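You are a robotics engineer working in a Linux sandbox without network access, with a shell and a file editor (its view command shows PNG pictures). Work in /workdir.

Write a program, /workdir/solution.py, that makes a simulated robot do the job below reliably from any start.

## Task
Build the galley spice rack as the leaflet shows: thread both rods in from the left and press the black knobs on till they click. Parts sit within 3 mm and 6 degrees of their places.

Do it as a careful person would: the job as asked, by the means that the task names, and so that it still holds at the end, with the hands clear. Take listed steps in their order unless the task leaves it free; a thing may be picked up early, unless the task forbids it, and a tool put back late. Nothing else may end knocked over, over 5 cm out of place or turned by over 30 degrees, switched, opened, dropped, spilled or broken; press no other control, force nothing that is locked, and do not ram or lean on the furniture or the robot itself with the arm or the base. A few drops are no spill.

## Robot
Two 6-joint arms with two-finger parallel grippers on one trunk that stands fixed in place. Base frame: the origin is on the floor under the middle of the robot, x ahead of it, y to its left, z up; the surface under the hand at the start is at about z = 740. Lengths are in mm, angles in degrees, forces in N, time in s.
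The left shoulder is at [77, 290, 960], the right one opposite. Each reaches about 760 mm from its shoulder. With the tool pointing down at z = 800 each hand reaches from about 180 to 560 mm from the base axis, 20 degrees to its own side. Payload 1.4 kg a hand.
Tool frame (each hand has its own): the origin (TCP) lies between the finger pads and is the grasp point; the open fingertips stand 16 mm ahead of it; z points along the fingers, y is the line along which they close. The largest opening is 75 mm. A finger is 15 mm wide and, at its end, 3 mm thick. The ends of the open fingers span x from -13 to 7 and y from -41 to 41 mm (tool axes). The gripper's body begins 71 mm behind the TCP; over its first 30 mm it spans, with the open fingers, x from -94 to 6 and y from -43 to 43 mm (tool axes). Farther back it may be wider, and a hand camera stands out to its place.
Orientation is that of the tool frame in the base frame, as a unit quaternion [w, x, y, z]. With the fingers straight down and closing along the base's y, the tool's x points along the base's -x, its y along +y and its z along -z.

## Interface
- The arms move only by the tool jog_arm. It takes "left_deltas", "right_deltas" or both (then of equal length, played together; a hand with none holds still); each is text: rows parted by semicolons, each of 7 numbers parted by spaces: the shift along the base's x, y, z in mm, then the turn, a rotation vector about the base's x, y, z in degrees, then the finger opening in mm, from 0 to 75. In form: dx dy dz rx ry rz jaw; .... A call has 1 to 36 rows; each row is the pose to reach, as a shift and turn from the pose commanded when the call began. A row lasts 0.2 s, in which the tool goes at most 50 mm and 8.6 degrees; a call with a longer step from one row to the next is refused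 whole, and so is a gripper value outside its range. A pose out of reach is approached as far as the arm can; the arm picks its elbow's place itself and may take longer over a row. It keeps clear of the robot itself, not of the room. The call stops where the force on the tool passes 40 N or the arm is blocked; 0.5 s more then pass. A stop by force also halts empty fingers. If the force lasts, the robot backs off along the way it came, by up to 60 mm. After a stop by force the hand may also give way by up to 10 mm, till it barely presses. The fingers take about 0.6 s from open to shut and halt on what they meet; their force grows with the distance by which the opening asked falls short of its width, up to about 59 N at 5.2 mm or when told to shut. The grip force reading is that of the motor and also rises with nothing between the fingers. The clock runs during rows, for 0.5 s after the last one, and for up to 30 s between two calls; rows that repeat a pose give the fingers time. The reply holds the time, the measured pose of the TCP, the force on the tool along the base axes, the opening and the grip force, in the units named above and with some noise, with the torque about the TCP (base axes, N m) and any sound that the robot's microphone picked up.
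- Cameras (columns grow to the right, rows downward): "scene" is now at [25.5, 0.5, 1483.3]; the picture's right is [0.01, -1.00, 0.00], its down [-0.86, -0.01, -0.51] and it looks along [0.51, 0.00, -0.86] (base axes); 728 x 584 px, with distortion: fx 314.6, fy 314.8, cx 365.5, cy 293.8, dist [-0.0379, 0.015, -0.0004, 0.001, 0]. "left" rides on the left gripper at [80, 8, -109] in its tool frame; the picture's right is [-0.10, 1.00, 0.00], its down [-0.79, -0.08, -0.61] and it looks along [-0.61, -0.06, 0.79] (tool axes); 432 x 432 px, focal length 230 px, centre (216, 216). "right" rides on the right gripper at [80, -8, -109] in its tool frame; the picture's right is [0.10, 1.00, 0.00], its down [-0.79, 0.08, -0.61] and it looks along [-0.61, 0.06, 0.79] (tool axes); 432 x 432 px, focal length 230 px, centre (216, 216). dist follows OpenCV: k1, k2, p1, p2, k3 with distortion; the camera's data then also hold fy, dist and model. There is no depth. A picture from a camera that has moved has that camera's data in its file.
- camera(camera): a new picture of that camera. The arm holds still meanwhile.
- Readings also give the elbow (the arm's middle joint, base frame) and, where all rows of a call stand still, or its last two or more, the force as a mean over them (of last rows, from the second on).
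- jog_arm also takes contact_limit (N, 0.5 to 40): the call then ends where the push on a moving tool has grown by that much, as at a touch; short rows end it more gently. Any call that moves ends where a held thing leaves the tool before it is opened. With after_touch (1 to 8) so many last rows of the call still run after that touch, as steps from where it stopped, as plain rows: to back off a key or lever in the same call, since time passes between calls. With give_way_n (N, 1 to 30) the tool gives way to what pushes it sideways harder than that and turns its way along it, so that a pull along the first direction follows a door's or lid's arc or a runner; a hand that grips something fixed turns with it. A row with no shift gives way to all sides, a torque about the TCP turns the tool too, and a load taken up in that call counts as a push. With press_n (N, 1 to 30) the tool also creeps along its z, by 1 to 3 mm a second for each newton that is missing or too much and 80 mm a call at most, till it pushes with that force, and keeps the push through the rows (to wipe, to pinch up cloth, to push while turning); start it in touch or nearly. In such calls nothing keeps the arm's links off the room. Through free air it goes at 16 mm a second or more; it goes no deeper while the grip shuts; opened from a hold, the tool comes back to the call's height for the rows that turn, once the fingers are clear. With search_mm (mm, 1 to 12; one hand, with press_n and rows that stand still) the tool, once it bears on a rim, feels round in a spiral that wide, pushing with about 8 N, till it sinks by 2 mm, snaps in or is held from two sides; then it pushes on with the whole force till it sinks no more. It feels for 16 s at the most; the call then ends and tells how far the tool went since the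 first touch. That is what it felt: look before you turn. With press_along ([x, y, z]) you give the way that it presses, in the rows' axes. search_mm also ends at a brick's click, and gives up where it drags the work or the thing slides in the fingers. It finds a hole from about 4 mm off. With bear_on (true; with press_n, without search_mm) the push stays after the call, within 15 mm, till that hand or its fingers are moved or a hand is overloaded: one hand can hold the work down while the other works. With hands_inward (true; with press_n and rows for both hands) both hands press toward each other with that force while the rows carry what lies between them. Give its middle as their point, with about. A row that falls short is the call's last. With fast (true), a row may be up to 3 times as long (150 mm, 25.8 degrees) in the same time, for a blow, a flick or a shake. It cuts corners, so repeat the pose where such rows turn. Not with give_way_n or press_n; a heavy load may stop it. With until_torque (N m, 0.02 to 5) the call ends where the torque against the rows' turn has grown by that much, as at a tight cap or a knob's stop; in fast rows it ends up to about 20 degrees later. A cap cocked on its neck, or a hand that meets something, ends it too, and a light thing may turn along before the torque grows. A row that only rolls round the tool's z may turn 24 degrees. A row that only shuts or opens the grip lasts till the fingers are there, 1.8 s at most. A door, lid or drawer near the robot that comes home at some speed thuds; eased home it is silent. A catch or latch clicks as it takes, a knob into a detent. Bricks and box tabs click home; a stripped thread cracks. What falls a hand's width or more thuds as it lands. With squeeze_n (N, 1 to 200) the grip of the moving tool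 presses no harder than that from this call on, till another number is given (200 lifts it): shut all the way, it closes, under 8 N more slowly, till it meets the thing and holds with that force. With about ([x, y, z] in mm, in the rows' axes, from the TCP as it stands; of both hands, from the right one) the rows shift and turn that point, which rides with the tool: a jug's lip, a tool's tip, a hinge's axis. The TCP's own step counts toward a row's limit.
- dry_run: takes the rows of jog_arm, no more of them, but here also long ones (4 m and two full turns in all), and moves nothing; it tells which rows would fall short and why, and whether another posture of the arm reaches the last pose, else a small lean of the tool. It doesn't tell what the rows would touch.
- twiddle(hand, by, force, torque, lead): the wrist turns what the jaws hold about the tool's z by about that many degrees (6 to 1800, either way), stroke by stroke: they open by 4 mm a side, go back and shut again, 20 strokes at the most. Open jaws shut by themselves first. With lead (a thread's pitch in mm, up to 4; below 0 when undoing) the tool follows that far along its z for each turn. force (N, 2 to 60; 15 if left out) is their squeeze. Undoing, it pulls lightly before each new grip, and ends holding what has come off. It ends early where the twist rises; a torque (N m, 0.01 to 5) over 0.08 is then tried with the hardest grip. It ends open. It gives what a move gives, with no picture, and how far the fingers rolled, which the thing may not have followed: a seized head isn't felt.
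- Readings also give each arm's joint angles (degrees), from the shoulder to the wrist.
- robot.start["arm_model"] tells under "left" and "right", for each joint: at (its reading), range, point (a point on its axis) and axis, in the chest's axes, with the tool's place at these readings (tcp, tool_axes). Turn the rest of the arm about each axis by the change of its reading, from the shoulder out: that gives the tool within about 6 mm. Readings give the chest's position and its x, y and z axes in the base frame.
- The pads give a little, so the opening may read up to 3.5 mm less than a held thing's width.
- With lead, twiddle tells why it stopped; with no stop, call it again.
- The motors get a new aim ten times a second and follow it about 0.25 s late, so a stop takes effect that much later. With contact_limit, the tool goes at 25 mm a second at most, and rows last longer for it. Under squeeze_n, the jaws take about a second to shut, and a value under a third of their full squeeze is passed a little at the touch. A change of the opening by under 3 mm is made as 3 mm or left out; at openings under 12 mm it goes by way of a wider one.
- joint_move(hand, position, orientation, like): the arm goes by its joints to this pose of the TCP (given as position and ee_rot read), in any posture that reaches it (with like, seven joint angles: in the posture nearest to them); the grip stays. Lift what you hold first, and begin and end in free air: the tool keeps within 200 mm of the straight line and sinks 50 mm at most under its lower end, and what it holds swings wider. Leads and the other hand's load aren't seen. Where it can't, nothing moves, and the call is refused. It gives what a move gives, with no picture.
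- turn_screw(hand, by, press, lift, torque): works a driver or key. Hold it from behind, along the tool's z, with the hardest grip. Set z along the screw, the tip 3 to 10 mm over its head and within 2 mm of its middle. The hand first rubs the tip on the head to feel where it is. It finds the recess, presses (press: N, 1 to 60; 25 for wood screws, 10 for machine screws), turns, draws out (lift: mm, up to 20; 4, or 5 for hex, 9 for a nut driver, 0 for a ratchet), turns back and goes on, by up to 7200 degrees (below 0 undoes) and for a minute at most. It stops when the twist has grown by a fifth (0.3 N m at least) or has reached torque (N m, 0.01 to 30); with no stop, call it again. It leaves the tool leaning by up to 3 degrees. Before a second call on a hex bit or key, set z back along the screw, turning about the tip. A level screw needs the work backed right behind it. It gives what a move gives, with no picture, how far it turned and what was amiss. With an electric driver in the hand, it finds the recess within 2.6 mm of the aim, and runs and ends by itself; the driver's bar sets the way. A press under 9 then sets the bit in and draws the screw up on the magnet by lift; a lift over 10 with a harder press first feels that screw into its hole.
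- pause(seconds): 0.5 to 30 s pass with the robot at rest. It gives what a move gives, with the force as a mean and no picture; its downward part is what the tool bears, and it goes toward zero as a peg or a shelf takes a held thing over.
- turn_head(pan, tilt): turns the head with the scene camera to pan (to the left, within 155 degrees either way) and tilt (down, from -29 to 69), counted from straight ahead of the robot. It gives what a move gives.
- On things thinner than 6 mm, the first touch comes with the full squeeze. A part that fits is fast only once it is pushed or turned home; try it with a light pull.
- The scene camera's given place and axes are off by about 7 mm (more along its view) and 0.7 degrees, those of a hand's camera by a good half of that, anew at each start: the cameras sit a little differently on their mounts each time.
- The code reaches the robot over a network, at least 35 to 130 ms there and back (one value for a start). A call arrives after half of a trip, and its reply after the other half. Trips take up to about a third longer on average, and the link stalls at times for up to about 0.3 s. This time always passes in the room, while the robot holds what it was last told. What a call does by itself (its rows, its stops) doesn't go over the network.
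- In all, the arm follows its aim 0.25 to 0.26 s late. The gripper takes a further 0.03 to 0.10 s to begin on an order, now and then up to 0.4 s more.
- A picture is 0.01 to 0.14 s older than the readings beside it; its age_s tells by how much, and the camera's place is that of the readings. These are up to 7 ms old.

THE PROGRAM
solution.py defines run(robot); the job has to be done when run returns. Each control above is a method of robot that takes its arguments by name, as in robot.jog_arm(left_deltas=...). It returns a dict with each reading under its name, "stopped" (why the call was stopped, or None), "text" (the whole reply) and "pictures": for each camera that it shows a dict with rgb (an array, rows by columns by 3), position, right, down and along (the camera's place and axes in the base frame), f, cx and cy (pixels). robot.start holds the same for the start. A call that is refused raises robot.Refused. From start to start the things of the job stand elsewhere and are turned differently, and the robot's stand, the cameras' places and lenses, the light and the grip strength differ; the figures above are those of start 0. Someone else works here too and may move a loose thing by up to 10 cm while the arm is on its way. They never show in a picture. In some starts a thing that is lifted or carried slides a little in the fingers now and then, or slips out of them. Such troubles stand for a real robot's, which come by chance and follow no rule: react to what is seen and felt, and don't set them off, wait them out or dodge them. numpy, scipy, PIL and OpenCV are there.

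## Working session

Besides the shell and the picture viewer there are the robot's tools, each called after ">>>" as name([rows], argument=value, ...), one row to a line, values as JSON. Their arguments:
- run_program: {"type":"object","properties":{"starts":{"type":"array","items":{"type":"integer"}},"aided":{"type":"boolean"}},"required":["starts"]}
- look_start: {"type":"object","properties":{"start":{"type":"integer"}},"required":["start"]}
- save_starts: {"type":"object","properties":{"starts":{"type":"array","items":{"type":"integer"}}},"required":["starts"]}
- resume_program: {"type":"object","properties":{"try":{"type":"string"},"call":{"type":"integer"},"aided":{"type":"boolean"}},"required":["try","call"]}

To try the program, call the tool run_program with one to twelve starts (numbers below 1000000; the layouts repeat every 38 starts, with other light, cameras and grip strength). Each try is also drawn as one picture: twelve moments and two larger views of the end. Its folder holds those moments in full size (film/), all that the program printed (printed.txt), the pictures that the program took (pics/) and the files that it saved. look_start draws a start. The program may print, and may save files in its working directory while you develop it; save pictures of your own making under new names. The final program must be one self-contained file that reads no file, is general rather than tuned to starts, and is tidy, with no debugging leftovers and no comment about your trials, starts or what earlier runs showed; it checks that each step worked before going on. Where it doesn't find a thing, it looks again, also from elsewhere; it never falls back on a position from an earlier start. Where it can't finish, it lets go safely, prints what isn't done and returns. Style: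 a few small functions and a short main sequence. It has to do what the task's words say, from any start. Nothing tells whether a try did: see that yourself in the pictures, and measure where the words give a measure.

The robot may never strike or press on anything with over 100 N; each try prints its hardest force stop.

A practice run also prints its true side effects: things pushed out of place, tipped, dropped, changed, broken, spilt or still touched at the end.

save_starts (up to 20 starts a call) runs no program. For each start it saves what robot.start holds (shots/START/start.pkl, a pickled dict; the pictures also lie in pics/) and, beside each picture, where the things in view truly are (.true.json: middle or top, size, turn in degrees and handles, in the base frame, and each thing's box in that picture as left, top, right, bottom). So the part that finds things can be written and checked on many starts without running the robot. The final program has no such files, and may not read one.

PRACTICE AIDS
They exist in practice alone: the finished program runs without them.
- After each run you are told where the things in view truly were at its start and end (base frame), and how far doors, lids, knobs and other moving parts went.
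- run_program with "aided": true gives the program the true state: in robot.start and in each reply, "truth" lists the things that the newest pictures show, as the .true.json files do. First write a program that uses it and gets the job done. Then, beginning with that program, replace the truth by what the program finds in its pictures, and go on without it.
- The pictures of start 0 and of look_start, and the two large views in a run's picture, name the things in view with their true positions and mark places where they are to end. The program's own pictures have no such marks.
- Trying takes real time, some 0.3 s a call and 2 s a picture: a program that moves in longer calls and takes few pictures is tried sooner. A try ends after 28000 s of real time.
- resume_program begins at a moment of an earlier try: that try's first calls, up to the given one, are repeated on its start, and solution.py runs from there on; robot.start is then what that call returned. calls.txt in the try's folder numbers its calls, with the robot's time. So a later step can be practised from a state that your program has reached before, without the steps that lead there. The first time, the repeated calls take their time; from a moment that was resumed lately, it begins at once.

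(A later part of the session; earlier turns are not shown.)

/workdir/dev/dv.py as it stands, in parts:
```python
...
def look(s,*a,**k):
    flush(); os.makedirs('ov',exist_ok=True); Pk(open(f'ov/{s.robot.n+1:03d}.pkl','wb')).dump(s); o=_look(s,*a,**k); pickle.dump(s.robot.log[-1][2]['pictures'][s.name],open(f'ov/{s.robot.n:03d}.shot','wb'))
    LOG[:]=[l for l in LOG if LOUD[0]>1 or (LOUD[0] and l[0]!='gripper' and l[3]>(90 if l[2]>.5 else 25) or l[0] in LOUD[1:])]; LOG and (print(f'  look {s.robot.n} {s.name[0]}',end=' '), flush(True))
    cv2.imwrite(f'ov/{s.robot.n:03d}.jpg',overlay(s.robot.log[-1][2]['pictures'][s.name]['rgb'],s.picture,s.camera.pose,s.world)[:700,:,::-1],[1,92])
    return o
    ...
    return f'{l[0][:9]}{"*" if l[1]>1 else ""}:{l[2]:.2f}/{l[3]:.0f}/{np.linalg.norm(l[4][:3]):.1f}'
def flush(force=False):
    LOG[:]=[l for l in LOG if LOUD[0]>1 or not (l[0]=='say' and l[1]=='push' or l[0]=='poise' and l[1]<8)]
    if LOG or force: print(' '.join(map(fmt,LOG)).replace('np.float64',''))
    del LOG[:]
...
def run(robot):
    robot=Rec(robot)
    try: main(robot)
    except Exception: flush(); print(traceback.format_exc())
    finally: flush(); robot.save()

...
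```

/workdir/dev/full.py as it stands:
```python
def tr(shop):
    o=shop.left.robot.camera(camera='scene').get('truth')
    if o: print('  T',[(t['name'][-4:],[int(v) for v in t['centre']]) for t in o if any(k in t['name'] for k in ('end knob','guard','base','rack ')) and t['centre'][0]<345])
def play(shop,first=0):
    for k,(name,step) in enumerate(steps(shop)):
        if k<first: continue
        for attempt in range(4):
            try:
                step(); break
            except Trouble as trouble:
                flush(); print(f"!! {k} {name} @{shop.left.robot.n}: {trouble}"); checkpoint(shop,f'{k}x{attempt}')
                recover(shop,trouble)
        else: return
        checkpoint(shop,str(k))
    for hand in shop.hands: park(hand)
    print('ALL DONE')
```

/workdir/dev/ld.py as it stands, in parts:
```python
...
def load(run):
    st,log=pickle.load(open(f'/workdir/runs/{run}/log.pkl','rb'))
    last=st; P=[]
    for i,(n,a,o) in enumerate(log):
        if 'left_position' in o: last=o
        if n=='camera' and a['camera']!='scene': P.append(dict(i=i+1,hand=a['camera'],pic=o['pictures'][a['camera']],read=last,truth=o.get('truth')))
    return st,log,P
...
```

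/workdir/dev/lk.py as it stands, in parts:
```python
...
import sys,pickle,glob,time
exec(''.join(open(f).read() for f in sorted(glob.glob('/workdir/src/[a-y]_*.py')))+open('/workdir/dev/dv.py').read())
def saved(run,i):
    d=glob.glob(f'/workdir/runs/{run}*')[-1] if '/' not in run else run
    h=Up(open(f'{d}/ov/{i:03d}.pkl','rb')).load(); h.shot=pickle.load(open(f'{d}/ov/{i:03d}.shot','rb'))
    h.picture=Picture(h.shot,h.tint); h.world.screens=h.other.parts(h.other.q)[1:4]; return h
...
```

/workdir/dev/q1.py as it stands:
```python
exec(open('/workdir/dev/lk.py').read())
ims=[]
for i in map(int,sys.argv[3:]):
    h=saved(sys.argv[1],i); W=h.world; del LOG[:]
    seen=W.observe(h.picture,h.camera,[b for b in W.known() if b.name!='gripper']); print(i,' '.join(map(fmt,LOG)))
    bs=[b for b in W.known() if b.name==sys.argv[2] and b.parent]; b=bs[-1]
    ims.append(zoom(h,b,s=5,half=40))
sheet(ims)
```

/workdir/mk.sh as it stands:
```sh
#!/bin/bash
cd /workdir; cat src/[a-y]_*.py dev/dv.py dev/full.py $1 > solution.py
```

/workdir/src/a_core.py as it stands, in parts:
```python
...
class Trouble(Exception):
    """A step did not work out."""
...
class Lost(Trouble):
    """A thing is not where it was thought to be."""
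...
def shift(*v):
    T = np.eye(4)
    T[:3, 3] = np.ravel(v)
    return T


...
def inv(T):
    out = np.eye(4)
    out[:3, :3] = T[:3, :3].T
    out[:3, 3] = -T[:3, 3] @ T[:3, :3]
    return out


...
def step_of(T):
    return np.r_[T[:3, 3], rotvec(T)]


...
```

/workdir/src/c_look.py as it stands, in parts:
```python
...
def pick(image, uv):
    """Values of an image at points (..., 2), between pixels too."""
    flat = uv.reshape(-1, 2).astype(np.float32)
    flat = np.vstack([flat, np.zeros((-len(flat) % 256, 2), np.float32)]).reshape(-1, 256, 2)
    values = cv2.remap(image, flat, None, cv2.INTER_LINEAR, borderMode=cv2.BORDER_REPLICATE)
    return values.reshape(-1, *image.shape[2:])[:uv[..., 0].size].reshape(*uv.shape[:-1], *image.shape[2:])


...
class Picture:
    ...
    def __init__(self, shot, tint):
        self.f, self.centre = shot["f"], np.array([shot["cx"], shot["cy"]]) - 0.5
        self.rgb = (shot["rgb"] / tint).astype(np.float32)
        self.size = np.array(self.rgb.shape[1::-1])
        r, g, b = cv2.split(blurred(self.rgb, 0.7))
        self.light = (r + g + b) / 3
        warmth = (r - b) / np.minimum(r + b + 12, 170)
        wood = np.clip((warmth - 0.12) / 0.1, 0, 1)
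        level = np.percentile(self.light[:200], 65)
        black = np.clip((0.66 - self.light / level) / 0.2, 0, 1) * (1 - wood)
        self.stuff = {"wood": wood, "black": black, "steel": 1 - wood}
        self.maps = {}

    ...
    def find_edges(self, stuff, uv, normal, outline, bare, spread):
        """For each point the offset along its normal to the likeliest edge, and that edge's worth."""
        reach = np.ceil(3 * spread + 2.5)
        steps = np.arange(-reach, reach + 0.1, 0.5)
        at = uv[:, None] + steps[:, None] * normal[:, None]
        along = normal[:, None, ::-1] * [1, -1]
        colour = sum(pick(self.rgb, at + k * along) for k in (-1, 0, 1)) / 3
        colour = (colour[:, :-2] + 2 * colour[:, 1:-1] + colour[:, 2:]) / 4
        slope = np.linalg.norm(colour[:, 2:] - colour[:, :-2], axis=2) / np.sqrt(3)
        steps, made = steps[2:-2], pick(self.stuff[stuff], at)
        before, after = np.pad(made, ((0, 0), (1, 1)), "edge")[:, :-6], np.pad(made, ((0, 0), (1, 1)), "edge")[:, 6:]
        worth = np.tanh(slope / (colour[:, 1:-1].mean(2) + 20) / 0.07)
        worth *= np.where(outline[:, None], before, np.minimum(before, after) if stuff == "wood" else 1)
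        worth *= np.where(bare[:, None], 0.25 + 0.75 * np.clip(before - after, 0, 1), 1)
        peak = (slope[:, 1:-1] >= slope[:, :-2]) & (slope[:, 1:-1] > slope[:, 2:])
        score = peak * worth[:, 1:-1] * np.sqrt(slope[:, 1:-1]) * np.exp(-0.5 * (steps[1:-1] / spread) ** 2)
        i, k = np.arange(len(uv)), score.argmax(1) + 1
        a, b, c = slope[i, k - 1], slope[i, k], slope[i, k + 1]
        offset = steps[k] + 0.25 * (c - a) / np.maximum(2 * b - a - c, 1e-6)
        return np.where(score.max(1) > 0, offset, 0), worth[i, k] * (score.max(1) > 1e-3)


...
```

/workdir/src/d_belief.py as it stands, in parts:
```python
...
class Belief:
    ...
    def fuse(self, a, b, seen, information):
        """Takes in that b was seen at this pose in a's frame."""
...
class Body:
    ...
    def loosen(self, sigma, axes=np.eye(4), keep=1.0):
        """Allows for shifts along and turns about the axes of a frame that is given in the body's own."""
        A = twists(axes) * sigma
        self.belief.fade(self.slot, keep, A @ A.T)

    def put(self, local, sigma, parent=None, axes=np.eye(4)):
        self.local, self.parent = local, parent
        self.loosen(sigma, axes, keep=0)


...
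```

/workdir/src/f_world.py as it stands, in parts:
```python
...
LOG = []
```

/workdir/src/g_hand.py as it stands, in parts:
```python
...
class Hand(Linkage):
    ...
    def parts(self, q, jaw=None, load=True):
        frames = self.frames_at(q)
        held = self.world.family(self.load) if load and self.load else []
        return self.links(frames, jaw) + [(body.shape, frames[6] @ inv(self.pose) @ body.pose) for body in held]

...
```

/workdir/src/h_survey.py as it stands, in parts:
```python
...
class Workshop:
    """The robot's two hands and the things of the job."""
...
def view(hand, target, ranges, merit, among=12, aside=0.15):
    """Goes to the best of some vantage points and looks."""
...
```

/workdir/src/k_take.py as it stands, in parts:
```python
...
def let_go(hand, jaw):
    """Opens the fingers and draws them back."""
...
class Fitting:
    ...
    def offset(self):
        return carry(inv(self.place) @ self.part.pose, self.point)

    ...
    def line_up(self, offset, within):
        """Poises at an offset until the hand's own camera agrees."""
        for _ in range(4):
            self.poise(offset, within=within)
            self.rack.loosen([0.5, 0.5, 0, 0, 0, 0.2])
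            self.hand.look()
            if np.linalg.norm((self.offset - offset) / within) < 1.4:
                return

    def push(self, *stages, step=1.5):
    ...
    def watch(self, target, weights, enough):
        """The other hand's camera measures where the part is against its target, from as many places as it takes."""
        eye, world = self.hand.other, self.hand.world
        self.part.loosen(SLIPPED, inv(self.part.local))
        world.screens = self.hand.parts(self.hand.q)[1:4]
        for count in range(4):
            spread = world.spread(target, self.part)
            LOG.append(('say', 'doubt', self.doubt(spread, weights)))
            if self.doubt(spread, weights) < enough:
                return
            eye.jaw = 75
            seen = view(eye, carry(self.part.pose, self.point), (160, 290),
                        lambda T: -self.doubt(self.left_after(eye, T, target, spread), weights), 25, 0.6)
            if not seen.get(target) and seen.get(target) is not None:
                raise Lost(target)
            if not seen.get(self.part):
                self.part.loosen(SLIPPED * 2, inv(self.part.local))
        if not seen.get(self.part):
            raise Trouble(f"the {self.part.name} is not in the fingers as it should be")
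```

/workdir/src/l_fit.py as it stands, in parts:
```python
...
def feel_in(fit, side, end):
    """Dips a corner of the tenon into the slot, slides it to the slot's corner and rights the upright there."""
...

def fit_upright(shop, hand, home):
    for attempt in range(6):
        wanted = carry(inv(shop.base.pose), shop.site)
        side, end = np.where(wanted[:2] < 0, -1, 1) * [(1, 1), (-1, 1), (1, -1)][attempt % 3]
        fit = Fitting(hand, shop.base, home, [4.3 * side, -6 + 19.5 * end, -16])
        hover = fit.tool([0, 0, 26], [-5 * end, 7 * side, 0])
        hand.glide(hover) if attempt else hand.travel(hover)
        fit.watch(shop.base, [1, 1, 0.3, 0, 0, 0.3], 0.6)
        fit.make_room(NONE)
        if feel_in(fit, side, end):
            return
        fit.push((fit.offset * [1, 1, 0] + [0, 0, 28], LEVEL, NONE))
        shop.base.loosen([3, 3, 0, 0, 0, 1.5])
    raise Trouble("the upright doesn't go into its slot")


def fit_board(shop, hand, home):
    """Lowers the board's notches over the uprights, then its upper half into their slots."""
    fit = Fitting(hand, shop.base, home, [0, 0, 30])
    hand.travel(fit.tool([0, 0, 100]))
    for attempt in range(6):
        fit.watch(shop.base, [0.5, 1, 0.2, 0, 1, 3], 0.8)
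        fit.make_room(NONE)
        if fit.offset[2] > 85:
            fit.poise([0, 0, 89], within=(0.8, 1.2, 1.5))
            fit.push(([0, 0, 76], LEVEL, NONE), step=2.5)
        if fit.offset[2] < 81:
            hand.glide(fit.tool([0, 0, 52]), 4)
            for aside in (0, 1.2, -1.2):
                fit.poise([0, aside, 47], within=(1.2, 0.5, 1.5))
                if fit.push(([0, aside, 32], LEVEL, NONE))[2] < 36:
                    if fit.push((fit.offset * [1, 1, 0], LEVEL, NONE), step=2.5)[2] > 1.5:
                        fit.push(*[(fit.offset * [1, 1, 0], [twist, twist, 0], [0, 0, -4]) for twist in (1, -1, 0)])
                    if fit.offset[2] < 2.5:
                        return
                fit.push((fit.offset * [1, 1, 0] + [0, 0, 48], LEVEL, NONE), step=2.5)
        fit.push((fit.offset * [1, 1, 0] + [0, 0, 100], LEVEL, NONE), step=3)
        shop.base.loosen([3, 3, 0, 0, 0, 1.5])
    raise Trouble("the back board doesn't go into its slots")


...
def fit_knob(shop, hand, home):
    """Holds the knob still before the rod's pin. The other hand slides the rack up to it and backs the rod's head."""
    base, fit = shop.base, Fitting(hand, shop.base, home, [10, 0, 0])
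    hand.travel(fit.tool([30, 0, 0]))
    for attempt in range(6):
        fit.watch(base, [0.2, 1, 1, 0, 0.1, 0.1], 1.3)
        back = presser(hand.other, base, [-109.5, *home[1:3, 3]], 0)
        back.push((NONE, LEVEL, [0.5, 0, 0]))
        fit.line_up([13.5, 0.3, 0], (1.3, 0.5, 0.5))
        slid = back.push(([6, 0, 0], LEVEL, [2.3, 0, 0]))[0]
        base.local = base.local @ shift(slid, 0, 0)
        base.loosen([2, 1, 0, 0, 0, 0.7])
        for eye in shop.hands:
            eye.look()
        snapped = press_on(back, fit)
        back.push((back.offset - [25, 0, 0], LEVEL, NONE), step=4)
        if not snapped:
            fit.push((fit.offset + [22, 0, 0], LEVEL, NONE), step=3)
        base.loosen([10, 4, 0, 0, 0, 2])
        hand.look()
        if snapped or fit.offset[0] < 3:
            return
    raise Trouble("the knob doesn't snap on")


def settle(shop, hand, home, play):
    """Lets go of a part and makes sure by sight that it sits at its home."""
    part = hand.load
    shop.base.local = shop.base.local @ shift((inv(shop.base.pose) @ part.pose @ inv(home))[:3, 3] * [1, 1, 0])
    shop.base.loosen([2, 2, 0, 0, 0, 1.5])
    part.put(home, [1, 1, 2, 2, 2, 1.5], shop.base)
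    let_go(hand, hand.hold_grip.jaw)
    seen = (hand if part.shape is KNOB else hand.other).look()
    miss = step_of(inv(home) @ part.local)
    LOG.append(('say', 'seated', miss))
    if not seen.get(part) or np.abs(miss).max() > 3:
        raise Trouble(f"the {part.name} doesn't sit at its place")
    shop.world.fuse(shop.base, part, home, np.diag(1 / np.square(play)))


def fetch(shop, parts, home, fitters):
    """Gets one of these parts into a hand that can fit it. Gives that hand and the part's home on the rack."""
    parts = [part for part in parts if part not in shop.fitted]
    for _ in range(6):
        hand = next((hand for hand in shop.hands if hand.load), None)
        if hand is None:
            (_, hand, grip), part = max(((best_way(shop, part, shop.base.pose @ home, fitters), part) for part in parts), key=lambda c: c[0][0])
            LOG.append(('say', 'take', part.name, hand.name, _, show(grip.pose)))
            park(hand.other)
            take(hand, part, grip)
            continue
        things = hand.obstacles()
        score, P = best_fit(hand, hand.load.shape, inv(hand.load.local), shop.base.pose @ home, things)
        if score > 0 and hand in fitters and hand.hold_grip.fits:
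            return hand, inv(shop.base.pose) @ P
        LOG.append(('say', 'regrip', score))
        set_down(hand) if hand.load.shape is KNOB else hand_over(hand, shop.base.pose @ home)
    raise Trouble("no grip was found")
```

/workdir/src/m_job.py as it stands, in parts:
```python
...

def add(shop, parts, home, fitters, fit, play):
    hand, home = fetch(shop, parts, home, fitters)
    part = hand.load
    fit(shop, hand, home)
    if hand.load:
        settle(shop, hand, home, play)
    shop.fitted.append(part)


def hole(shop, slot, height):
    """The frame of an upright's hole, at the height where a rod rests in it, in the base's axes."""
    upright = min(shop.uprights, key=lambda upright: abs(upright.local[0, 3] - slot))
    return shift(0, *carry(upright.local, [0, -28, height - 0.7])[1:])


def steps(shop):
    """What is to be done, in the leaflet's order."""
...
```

View /workdir/pics/m.png

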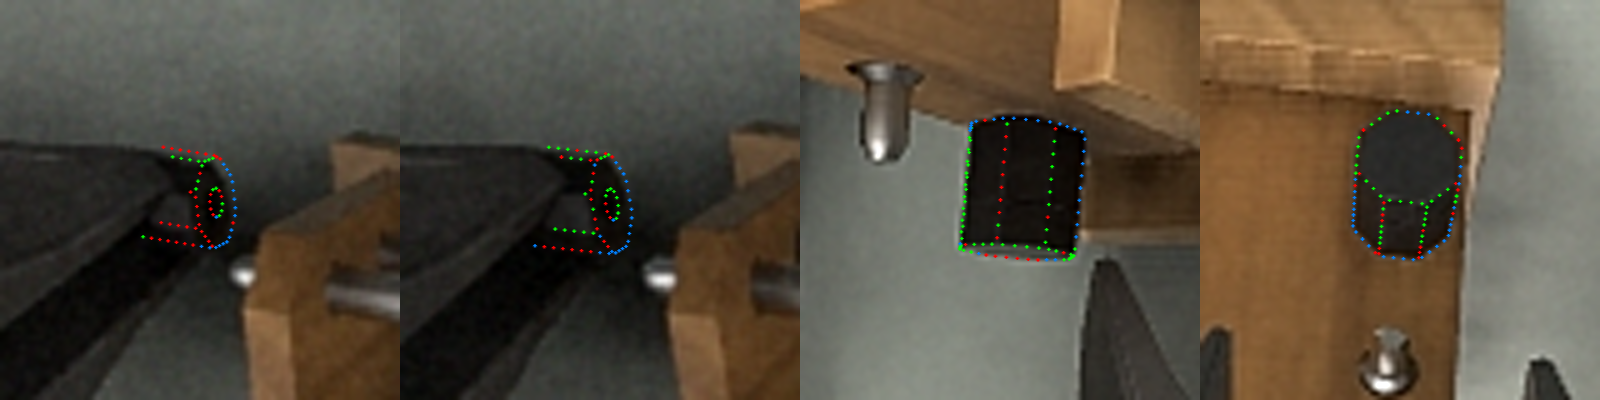

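```bash
cd /workdir && cat > dev/ed.py <<'EOF'
def sub(f,old,new,cnt=1):
    f='/workdir/src/'+f; s=open(f).read(); assert old in s,(f,old); open(f,'w').write(s.replace(old,new,cnt))
def cut(f,a,b,new):
    f='/workdir/src/'+f; s=open(f).read(); i=s.index(a); j=s.index(b,i) if b else len(s); open(f,'w').write(s[:i]+new+s[j:])
EOF
python3 - <<'EOF'
exec(open('/workdir/dev/ed.py').read())
sub('c_look.py','''0, 1) * (1 - wood)
        self.stuff = {"wood": wood, "black": black, "steel": 1 - wood}
''','''0, 1) * np.clip((0.23 - (r - b) / (r + b + 60)) / 0.1, 0, 1)
        self.stuff = {"wood": wood, "black": black, "steel": 1 - wood}
        self.tone = {**self.stuff, "black": -2.5 * np.log(self.light + 12)}
''')
cut('c_look.py','        steps, made = steps[2:-2]','        peak = ','''        steps = steps[2:-2]
        made, tone = (np.pad(pick(image[stuff], at), ((0, 0), (1, 1)), "edge") for image in (self.stuff, self.tone))
        before, after = made[:, :-6], made[:, 6:]
        worth = np.tanh(slope / (colour[:, 1:-1].mean(2) + 20) / 0.07)
        worth *= np.where(outline[:, None], before, np.minimum(before, after) if stuff == "wood" else 1)
        worth *= np.where(bare[:, None], 0.25 + 0.75 * np.clip(tone[:, :-6] - tone[:, 6:], 0, 1), 1)
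''')
sub('k_take.py','''        world.screens = self.hand.parts(self.hand.q)[1:4]
        for count in range(4):
''','''        self.hand.look()
        for count in range(4):
            world.screens = self.hand.parts(self.hand.q)[1:4]
''')
cut('l_fit.py','def settle(','def fetch(','''def settle(shop, hand, home, play):
    """Lets go of a part and makes sure by sight that it sits at its home."""
    part = hand.load
    shop.base.local = shop.base.local @ shift((inv(shop.base.pose) @ part.pose @ inv(home))[:3, 3] * [1, 1, 0])
    shop.base.loosen([2, 2, 0, 0, 0, 1.5])
    part.put(home, [1, 1, 2, 2, 2, 1.5], shop.base)
    let_go(hand, hand.hold_grip.jaw)
    seen = hand.other.look().get(part) or hand.look().get(part)
    seen = seen or view(hand, part.middle, (220, 320), lambda T: 0).get(part)
    miss = step_of(inv(home) @ part.local)
    LOG.append(('say', 'seated', miss))
    if not seen:
        raise Lost(part)
    if np.abs(miss).max() > 3:
        raise Trouble(f"the {part.name} doesn't sit at its place")
    shop.world.fuse(shop.base, part, home, np.diag(1 / np.square(play)))


''')
sub('l_fit.py','''        if snapped or fit.offset[0] < 3:
            return
''','''        if snapped or fit.offset[0] < 3:
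            hand.load.put(home, [1, 0.5, 0.5, 3, 1, 1], base)
            return let_go(hand, 38)
''')
sub('l_fit.py','''def fit_upright(shop, hand, home):''','''def fit_upright(shop, hand, home):''')
sub('l_fit.py','''        if feel_in(fit, side, end):
            return
''','''        if feel_in(fit, side, end):
            return settle(shop, hand, home, [0.2, 0.4, 0.2, 0.5, 0.8, 0.4])
''')
sub('l_fit.py','''                    if fit.offset[2] < 2.5:
                        return
''','''                    if fit.offset[2] < 2.5:
                        return settle(shop, hand, home, [0.4, 0.4, 0.2, 0.5, 0.2, 0.2])
''')
cut('m_job.py','def add(','def hole(','''def add(shop, parts, home, fitters, fit):
    hand, home = fetch(shop, parts, home, fitters)
    part = hand.load
    fit(shop, hand, home)
    shop.fitted.append(part)


''')
s=open('/workdir/src/m_job.py').read()
import re
s=re.sub(r'(fit_upright|fit_board|fit_rod|fit_knob), (None|\[[^\]]*\])\)',r'\1)',s); open('/workdir/src/m_job.py','w').write(s)
EOF
python3 dev/q1.py 063 knob 333 336 375 383 | grep -o "knob:[^ ]*" | tr '\n' ' '
cat > dev/e19.py <<'EOF'
def main(robot):
    LOUD[:]=[0]; shop=Workshop(robot); play(shop); tr(shop)
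EOF
python3 - <<'EOF'
s=open('/workdir/dev/dv.py').read()
s=s.replace("def flush(force=False):\n","OUT=[]\n_print=print\ndef print(*a,**k): _print(*a,**k,file=open('log.txt','a'))\ndef flush(force=False):\n")
s=s.replace("except Exception: flush(); print(traceback.format_exc())","except Exception: flush(); print(traceback.format_exc()); _print(traceback.format_exc()[-600:])")
open('/workdir/dev/dv.py','w').write(s)
s=open('/workdir/dev/full.py').read()
s=s.replace('''flush(); print(f"!! {k} {name} @{shop.left.robot.n}: {trouble}");''','''flush(); [p(f"!! {k} {name} @{shop.left.robot.n}: {trouble}") for p in (print,_print)];''').replace("print('ALL DONE')","_print('ALL DONE')")
open('/workdir/dev/full.py','w').write(s)
s=open('/workdir/dev/lk.py').read()
s=s.replace("def saved(","print=_print\ndef saved(")
open('/workdir/dev/lk.py','w').write(s)
EOF
./mk.sh dev/e19.py; python3 dev/q1.py 063 knob 333 336 375 383 | grep -o "knob:[^ ]*" | tr '\n' ' '; rm -f log.txt
```

```text
knob:0.81/20/1.8 knob:0.84/15/0.7 knob:0.68/20/0.8 knob:0.87/16/0.1 knob:0.81/48/1.4 knob:0.74/27/0.6 knob:0.88/53/0.8 knob:0.64/31/0.7 knob:0.81/20/1.8 knob:0.84/15/0.7 knob:0.68/20/0.8 knob:0.87/16/0.1 knob:0.81/48/1.4 knob:0.74/27/0.6 knob:0.88/53/0.8 knob:0.64/31/0.7 
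```

>>> run_program(starts=[1,2,3,4], aided=true)

```text
start 1: the program ran to its end; ended at 1221 s after 546 calls; force stops 0; side effects: none; picture: runs/064_start1/film.png
truly, at the start (base frame, mm): spice rack base middle [413.0, -89.0, 749.0], turned 73.0 degrees; rack upright middle [420.0, 261.0, 797.0], turned -97.0 degrees; rack upright middle [413.0, 209.0, 797.0], turned -97.0 degrees; rack upright middle [407.0, 158.0, 797.0], turned -97.0 degrees; rack back board middle [551.0, 167.0, 788.0], turned -111.0 degrees; guard rail rod middle [549.0, -252.0, 761.0], turned -97.0 degrees; guard rail rod middle [597.0, -258.0, 761.0], turned -97.0 degrees; rail end knob middle [406.0, -278.0, 750.0], turned 90.0 degrees; rail end knob middle [465.0, -295.0, 750.0], turned 70.0 degrees; upright holder middle [407.0, 210.0, 751.0], turned -97.0 degrees; back board holder middle [551.0, 167.0, 752.0], turned -111.0 degrees; rail rest middle [574.0, -252.0, 751.0], turned -97.0 degrees; power outlet middle [515.0, 330.0, 760.0], turned -90.0 degrees; battery gauge middle [430.0, 390.0, 759.0], turned -90.0 degrees; charging outlet middle [515.0, 400.0, 760.0], turned -90.0 degrees; dimmer knob middle [590.0, 330.0, 750.0], turned -90.0 degrees
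truly, at the end (base frame, mm): spice rack base middle [321.0, -58.0, 749.0], turned -74.0 degrees; rack upright middle [295.0, 38.0, 792.0], turned -74.0 degrees; rack upright middle [321.0, -58.0, 792.0], turned -74.0 degrees; rack upright middle [348.0, -154.0, 792.0], turned -75.0 degrees; rack back board middle [348.0, -50.0, 801.0], turned 105.0 degrees; guard rail rod middle [273.0, 13.0, 785.0], turned 15.0 degrees; guard rail rod middle [597.0, -258.0, 761.0], turned 173.0 degrees; rail end knob middle [406.0, -278.0, 750.0], turned 90.0 degrees; rail end knob middle [465.0, -295.0, 750.0], turned 70.0 degrees; upright holder middle [406.0, 210.0, 751.0], turned -97.0 degrees; back board holder middle [553.0, 166.0, 752.0], turned -112.0 degrees; power outlet middle [515.0, 330.0, 760.0], turned -90.0 degrees; dimmer knob middle [590.0, 330.0, 750.0], turned -90.0 degrees; rail rest middle [573.0, -252.0, 751.0], turned -97.0 degrees
!! 3 set an upright @216: the right camera can't get a view
!! 4 set an upright @260: the right camera can't get a view
!! 5 slide in the back board @300: the right camera can't get a view
!! 5 slide in the back board @305: the right camera can't get a view
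!! 5 slide in the back board @310: the right camera can't get a view
!! 6 thread a rod @373: the rod is not between the fingers
!! 6 thread a rod @479: the rod doesn't go through the uprights
!! 6 thread a rod @505: the left arm was stopped on its way
!! 6 thread a rod @514: the rod is not where it was

start 2: the program ran to its end; ended at 760 s after 348 calls; force stops 0; side effects: sr rail1 is still touched; picture: runs/064_start2/film.png
truly, at the start (base frame, mm): spice rack base middle [447.0, -133.0, 749.0], turned 174.0 degrees; rack upright middle [479.0, 189.0, 797.0], turned -81.0 degrees; rack upright middle [487.0, 138.0, 797.0], turned -81.0 degrees; rack upright middle [496.0, 87.0, 797.0], turned -81.0 degrees; rack back board middle [691.0, 105.0, 788.0], turned -80.0 degrees; guard rail rod middle [645.0, -228.0, 761.0], turned -105.0 degrees; guard rail rod middle [691.0, -240.0, 761.0], turned -105.0 degrees; rail end knob middle [430.0, -229.0, 750.0], turned 53.0 degrees; rail end knob middle [443.0, -320.0, 750.0], turned 81.0 degrees; battery gauge middle [530.0, 340.0, 759.0], turned -90.0 degrees; switch panel middle [570.0, 535.0, 765.0], turned -90.0 degrees; charging outlet middle [615.0, 350.0, 760.0], turned -90.0 degrees; upright holder middle [480.0, 137.0, 751.0], turned -81.0 degrees; power outlet middle [615.0, 280.0, 760.0], turned -90.0 degrees; rail rest middle [668.0, -231.0, 751.0], turned -105.0 degrees
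truly, at the end (base frame, mm): spice rack base middle [278.0, -10.0, 749.0], turned -105.0 degrees; rack upright middle [253.0, -107.0, 792.0], turned -105.0 degrees; rack upright middle [279.0, -11.0, 792.0], turned -105.0 degrees; rack upright middle [305.0, 86.0, 792.0], turned -105.0 degrees; rack back board middle [306.0, -18.0, 801.0], turned -105.0 degrees; guard rail rod middle [226.0, -374.0, 1006.0], turned 88.0 degrees; guard rail rod middle [690.0, -240.0, 761.0], turned 166.0 degrees; rail end knob middle [430.0, -229.0, 750.0], turned 53.0 degrees; rail end knob middle [443.0, -320.0, 750.0], turned 81.0 degrees; upright holder middle [481.0, 129.0, 751.0], turned -80.0 degrees; battery gauge middle [530.0, 340.0, 759.0], turned -90.0 degrees; power outlet middle [615.0, 280.0, 760.0], turned -90.0 degrees; back board holder middle [711.0, 114.0, 752.0], turned -66.0 degrees; charging outlet middle [615.0, 350.0, 760.0], turned -90.0 degrees; dimmer knob middle [690.0, 280.0, 750.0], turned -90.0 degrees; dimmer unit middle [690.0, 350.0, 762.0], turned -90.0 degrees
!! 3 set an upright @163: the right camera can't get a view
!! 3 set an upright @185: the right camera can't get a view
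!! 6 thread a rod @318: the rod is not where it was
!! 6 thread a rod @341: the rod can't be handed over
!! 6 thread a rod @343: the rod can't be handed over
!! 6 thread a rod @345: the rod can't be handed over

start 3: the program ran to its end; ended at 819 s after 376 calls; force stops 0; side effects: sr rail2 is still touched; picture: runs/064_start3/film.png
truly, at the start (base frame, mm): spice rack base middle [538.0, -142.0, 749.0], turned 68.0 degrees; rack upright middle [423.0, 166.0, 797.0], turned -70.0 degrees; rack upright middle [441.0, 117.0, 797.0], turned -70.0 degrees; rack upright middle [458.0, 68.0, 797.0], turned -70.0 degrees; rack back board middle [667.0, 127.0, 788.0], turned -118.0 degrees; guard rail rod middle [675.0, -271.0, 761.0], turned -94.0 degrees; guard rail rod middle [723.0, -275.0, 761.0], turned -94.0 degrees; rail end knob middle [433.0, -302.0, 750.0], turned 122.0 degrees; rail end knob middle [564.0, -328.0, 750.0], turned 106.0 degrees; battery gauge middle [530.0, 340.0, 759.0], turned -90.0 degrees; switch panel middle [570.0, 535.0, 765.0], turned -90.0 degrees; charging outlet middle [615.0, 350.0, 760.0], turned -90.0 degrees; rail rest middle [699.0, -270.0, 751.0], turned -94.0 degrees; upright holder middle [434.0, 115.0, 751.0], turned -70.0 degrees; power outlet middle [615.0, 280.0, 760.0], turned -90.0 degrees
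truly, at the end (base frame, mm): spice rack base middle [291.0, -16.0, 749.0], turned -81.0 degrees; rack upright middle [292.0, -16.0, 792.0], turned -81.0 degrees; rack upright middle [308.0, -114.0, 792.0], turned -81.0 degrees; rack upright middle [276.0, 82.0, 793.0], turned -81.0 degrees; rack back board middle [320.0, -12.0, 801.0], turned -81.0 degrees; guard rail rod middle [265.0, -24.0, 785.0], turned 9.0 degrees; guard rail rod middle [719.0, -273.0, 789.0], turned -179.0 degrees; rail rest middle [696.0, -269.0, 751.0], turned -97.0 degrees; leaflet middle [863.0, -150.0, 873.0], turned -88.0 degrees; back board holder middle [662.0, 129.0, 752.0], turned -118.0 degrees; battery gauge middle [530.0, 340.0, 759.0], turned -90.0 degrees; upright holder middle [435.0, 108.0, 751.0], turned -71.0 degrees; switch panel middle [570.0, 535.0, 765.0], turned -90.0 degrees
!! 8 thread a rod @367: the rod can't be handed over
!! 8 thread a rod @369: the rod can't be handed over
!! 8 thread a rod @371: the rod can't be handed over
!! 8 thread a rod @373: the rod can't be handed over

start 4: the program ran to its end; ended at 282 s after 135 calls; force stops 0; side effects: sr upright2 is still touched; picture: runs/064_start4/film.png
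truly, at the start (base frame, mm): spice rack base middle [395.0, -49.0, 749.0], turned 103.0 degrees; rack upright middle [363.0, 219.0, 797.0], turned -90.0 degrees; rack upright middle [363.0, 167.0, 797.0], turned -90.0 degrees; rack upright middle [363.0, 115.0, 797.0], turned -90.0 degrees; rack back board middle [553.0, 44.0, 788.0], turned -76.0 degrees; guard rail rod middle [549.0, -234.0, 761.0], turned -96.0 degrees; guard rail rod middle [597.0, -238.0, 761.0], turned -96.0 degrees; rail end knob middle [493.0, -171.0, 750.0], turned 126.0 degrees; rail end knob middle [448.0, -276.0, 750.0], turned 115.0 degrees; battery gauge middle [430.0, 390.0, 759.0], turned -90.0 degrees; charging outlet middle [515.0, 400.0, 760.0], turned -90.0 degrees; switch panel middle [470.0, 585.0, 765.0], turned -90.0 degrees; power outlet middle [515.0, 330.0, 760.0], turned -90.0 degrees; rail rest middle [573.0, -233.0, 751.0], turned -96.0 degrees; upright holder middle [356.0, 167.0, 751.0], turned -90.0 degrees; dimmer unit middle [590.0, 400.0, 762.0], turned -90.0 degrees
truly, at the end (base frame, mm): spice rack base middle [315.0, -68.0, 749.0], turned -98.0 degrees; rack upright middle [363.0, 219.0, 797.0], turned -90.0 degrees; rack upright middle [364.0, 168.0, 828.0], turned -90.0 degrees; rack upright middle [363.0, 115.0, 797.0], turned -90.0 degrees; rack back board middle [553.0, 44.0, 788.0], turned -76.0 degrees; guard rail rod middle [549.0, -234.0, 761.0], turned -96.0 degrees; guard rail rod middle [597.0, -238.0, 761.0], turned -96.0 degrees; rail end knob middle [493.0, -171.0, 750.0], turned 126.0 degrees; rail end knob middle [448.0, -276.0, 750.0], turned 115.0 degrees; upright holder middle [356.0, 167.0, 751.0], turned -90.0 degrees; power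 outlet middle [515.0, 330.0, 760.0], turned -90.0 degrees; battery gauge middle [430.0, 390.0, 759.0], turned -90.0 degrees; back board holder middle [553.0, 44.0, 752.0], turned -76.0 degrees; charging outlet middle [515.0, 400.0, 760.0], turned -90.0 degrees; dimmer knob middle [590.0, 330.0, 750.0], turned -90.0 degrees; dimmer unit middle [590.0, 400.0, 762.0], turned -90.0 degrees
!! 2 set an upright @126: the upright can't be handed over
!! 2 set an upright @128: the upright can't be handed over
!! 2 set an upright @130: the upright can't be handed over
!! 2 set an upright @132: the upright can't be handed over
```

```bash
cd /workdir; ls; ls src dev; wc -l src/*.py
```

```text
dev
mk.sh
old
pics
runs
shots
solution.py
src
start0
tab.py
dev:
__pycache__
ba.pkl
ba.py
cal.py
cal0.pkl
crop.py
dv.py
e1.py
e10.py
e11.py
e12.py
e13.py
e14.py
e15.py
e16.py
e17.py
e18.py
e19.py
e2.py
e3.py
e4.py
e5.py
e6.py
e7.py
e8.py
e9.py
ed.py
ex1.py
ex2.py
ex3.py
ex4.py
exlib.py
fake.py
full.py
grid.py
k1.py
kcal.py
kcal2.py
kin.py
layouts.pkl
ld.py
lk.py
mont.py
off.py
ov.py
p1.py
p2.py
p3.py
p4.py
par.py
plotlay.py
q1.py
sites.pkl
t1.py
t2.py
tr.py

src:
a_core.py
b_shapes.py
c_look.py
d_belief.py
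e_match.py
f_world.py
g_hand.py
h_survey.py
i_base.py
j_plan.py
k_take.py
l_fit.py
m_job.py
  159 src/a_core.py
  160 src/b_shapes.py
  162 src/c_look.py
  155 src/d_belief.py
   79 src/e_match.py
  133 src/f_world.py
  313 src/g_hand.py
  137 src/h_survey.py
   84 src/i_base.py
  114 src/j_plan.py
  154 src/k_take.py
  234 src/l_fit.py
   58 src/m_job.py
 1942 total
```

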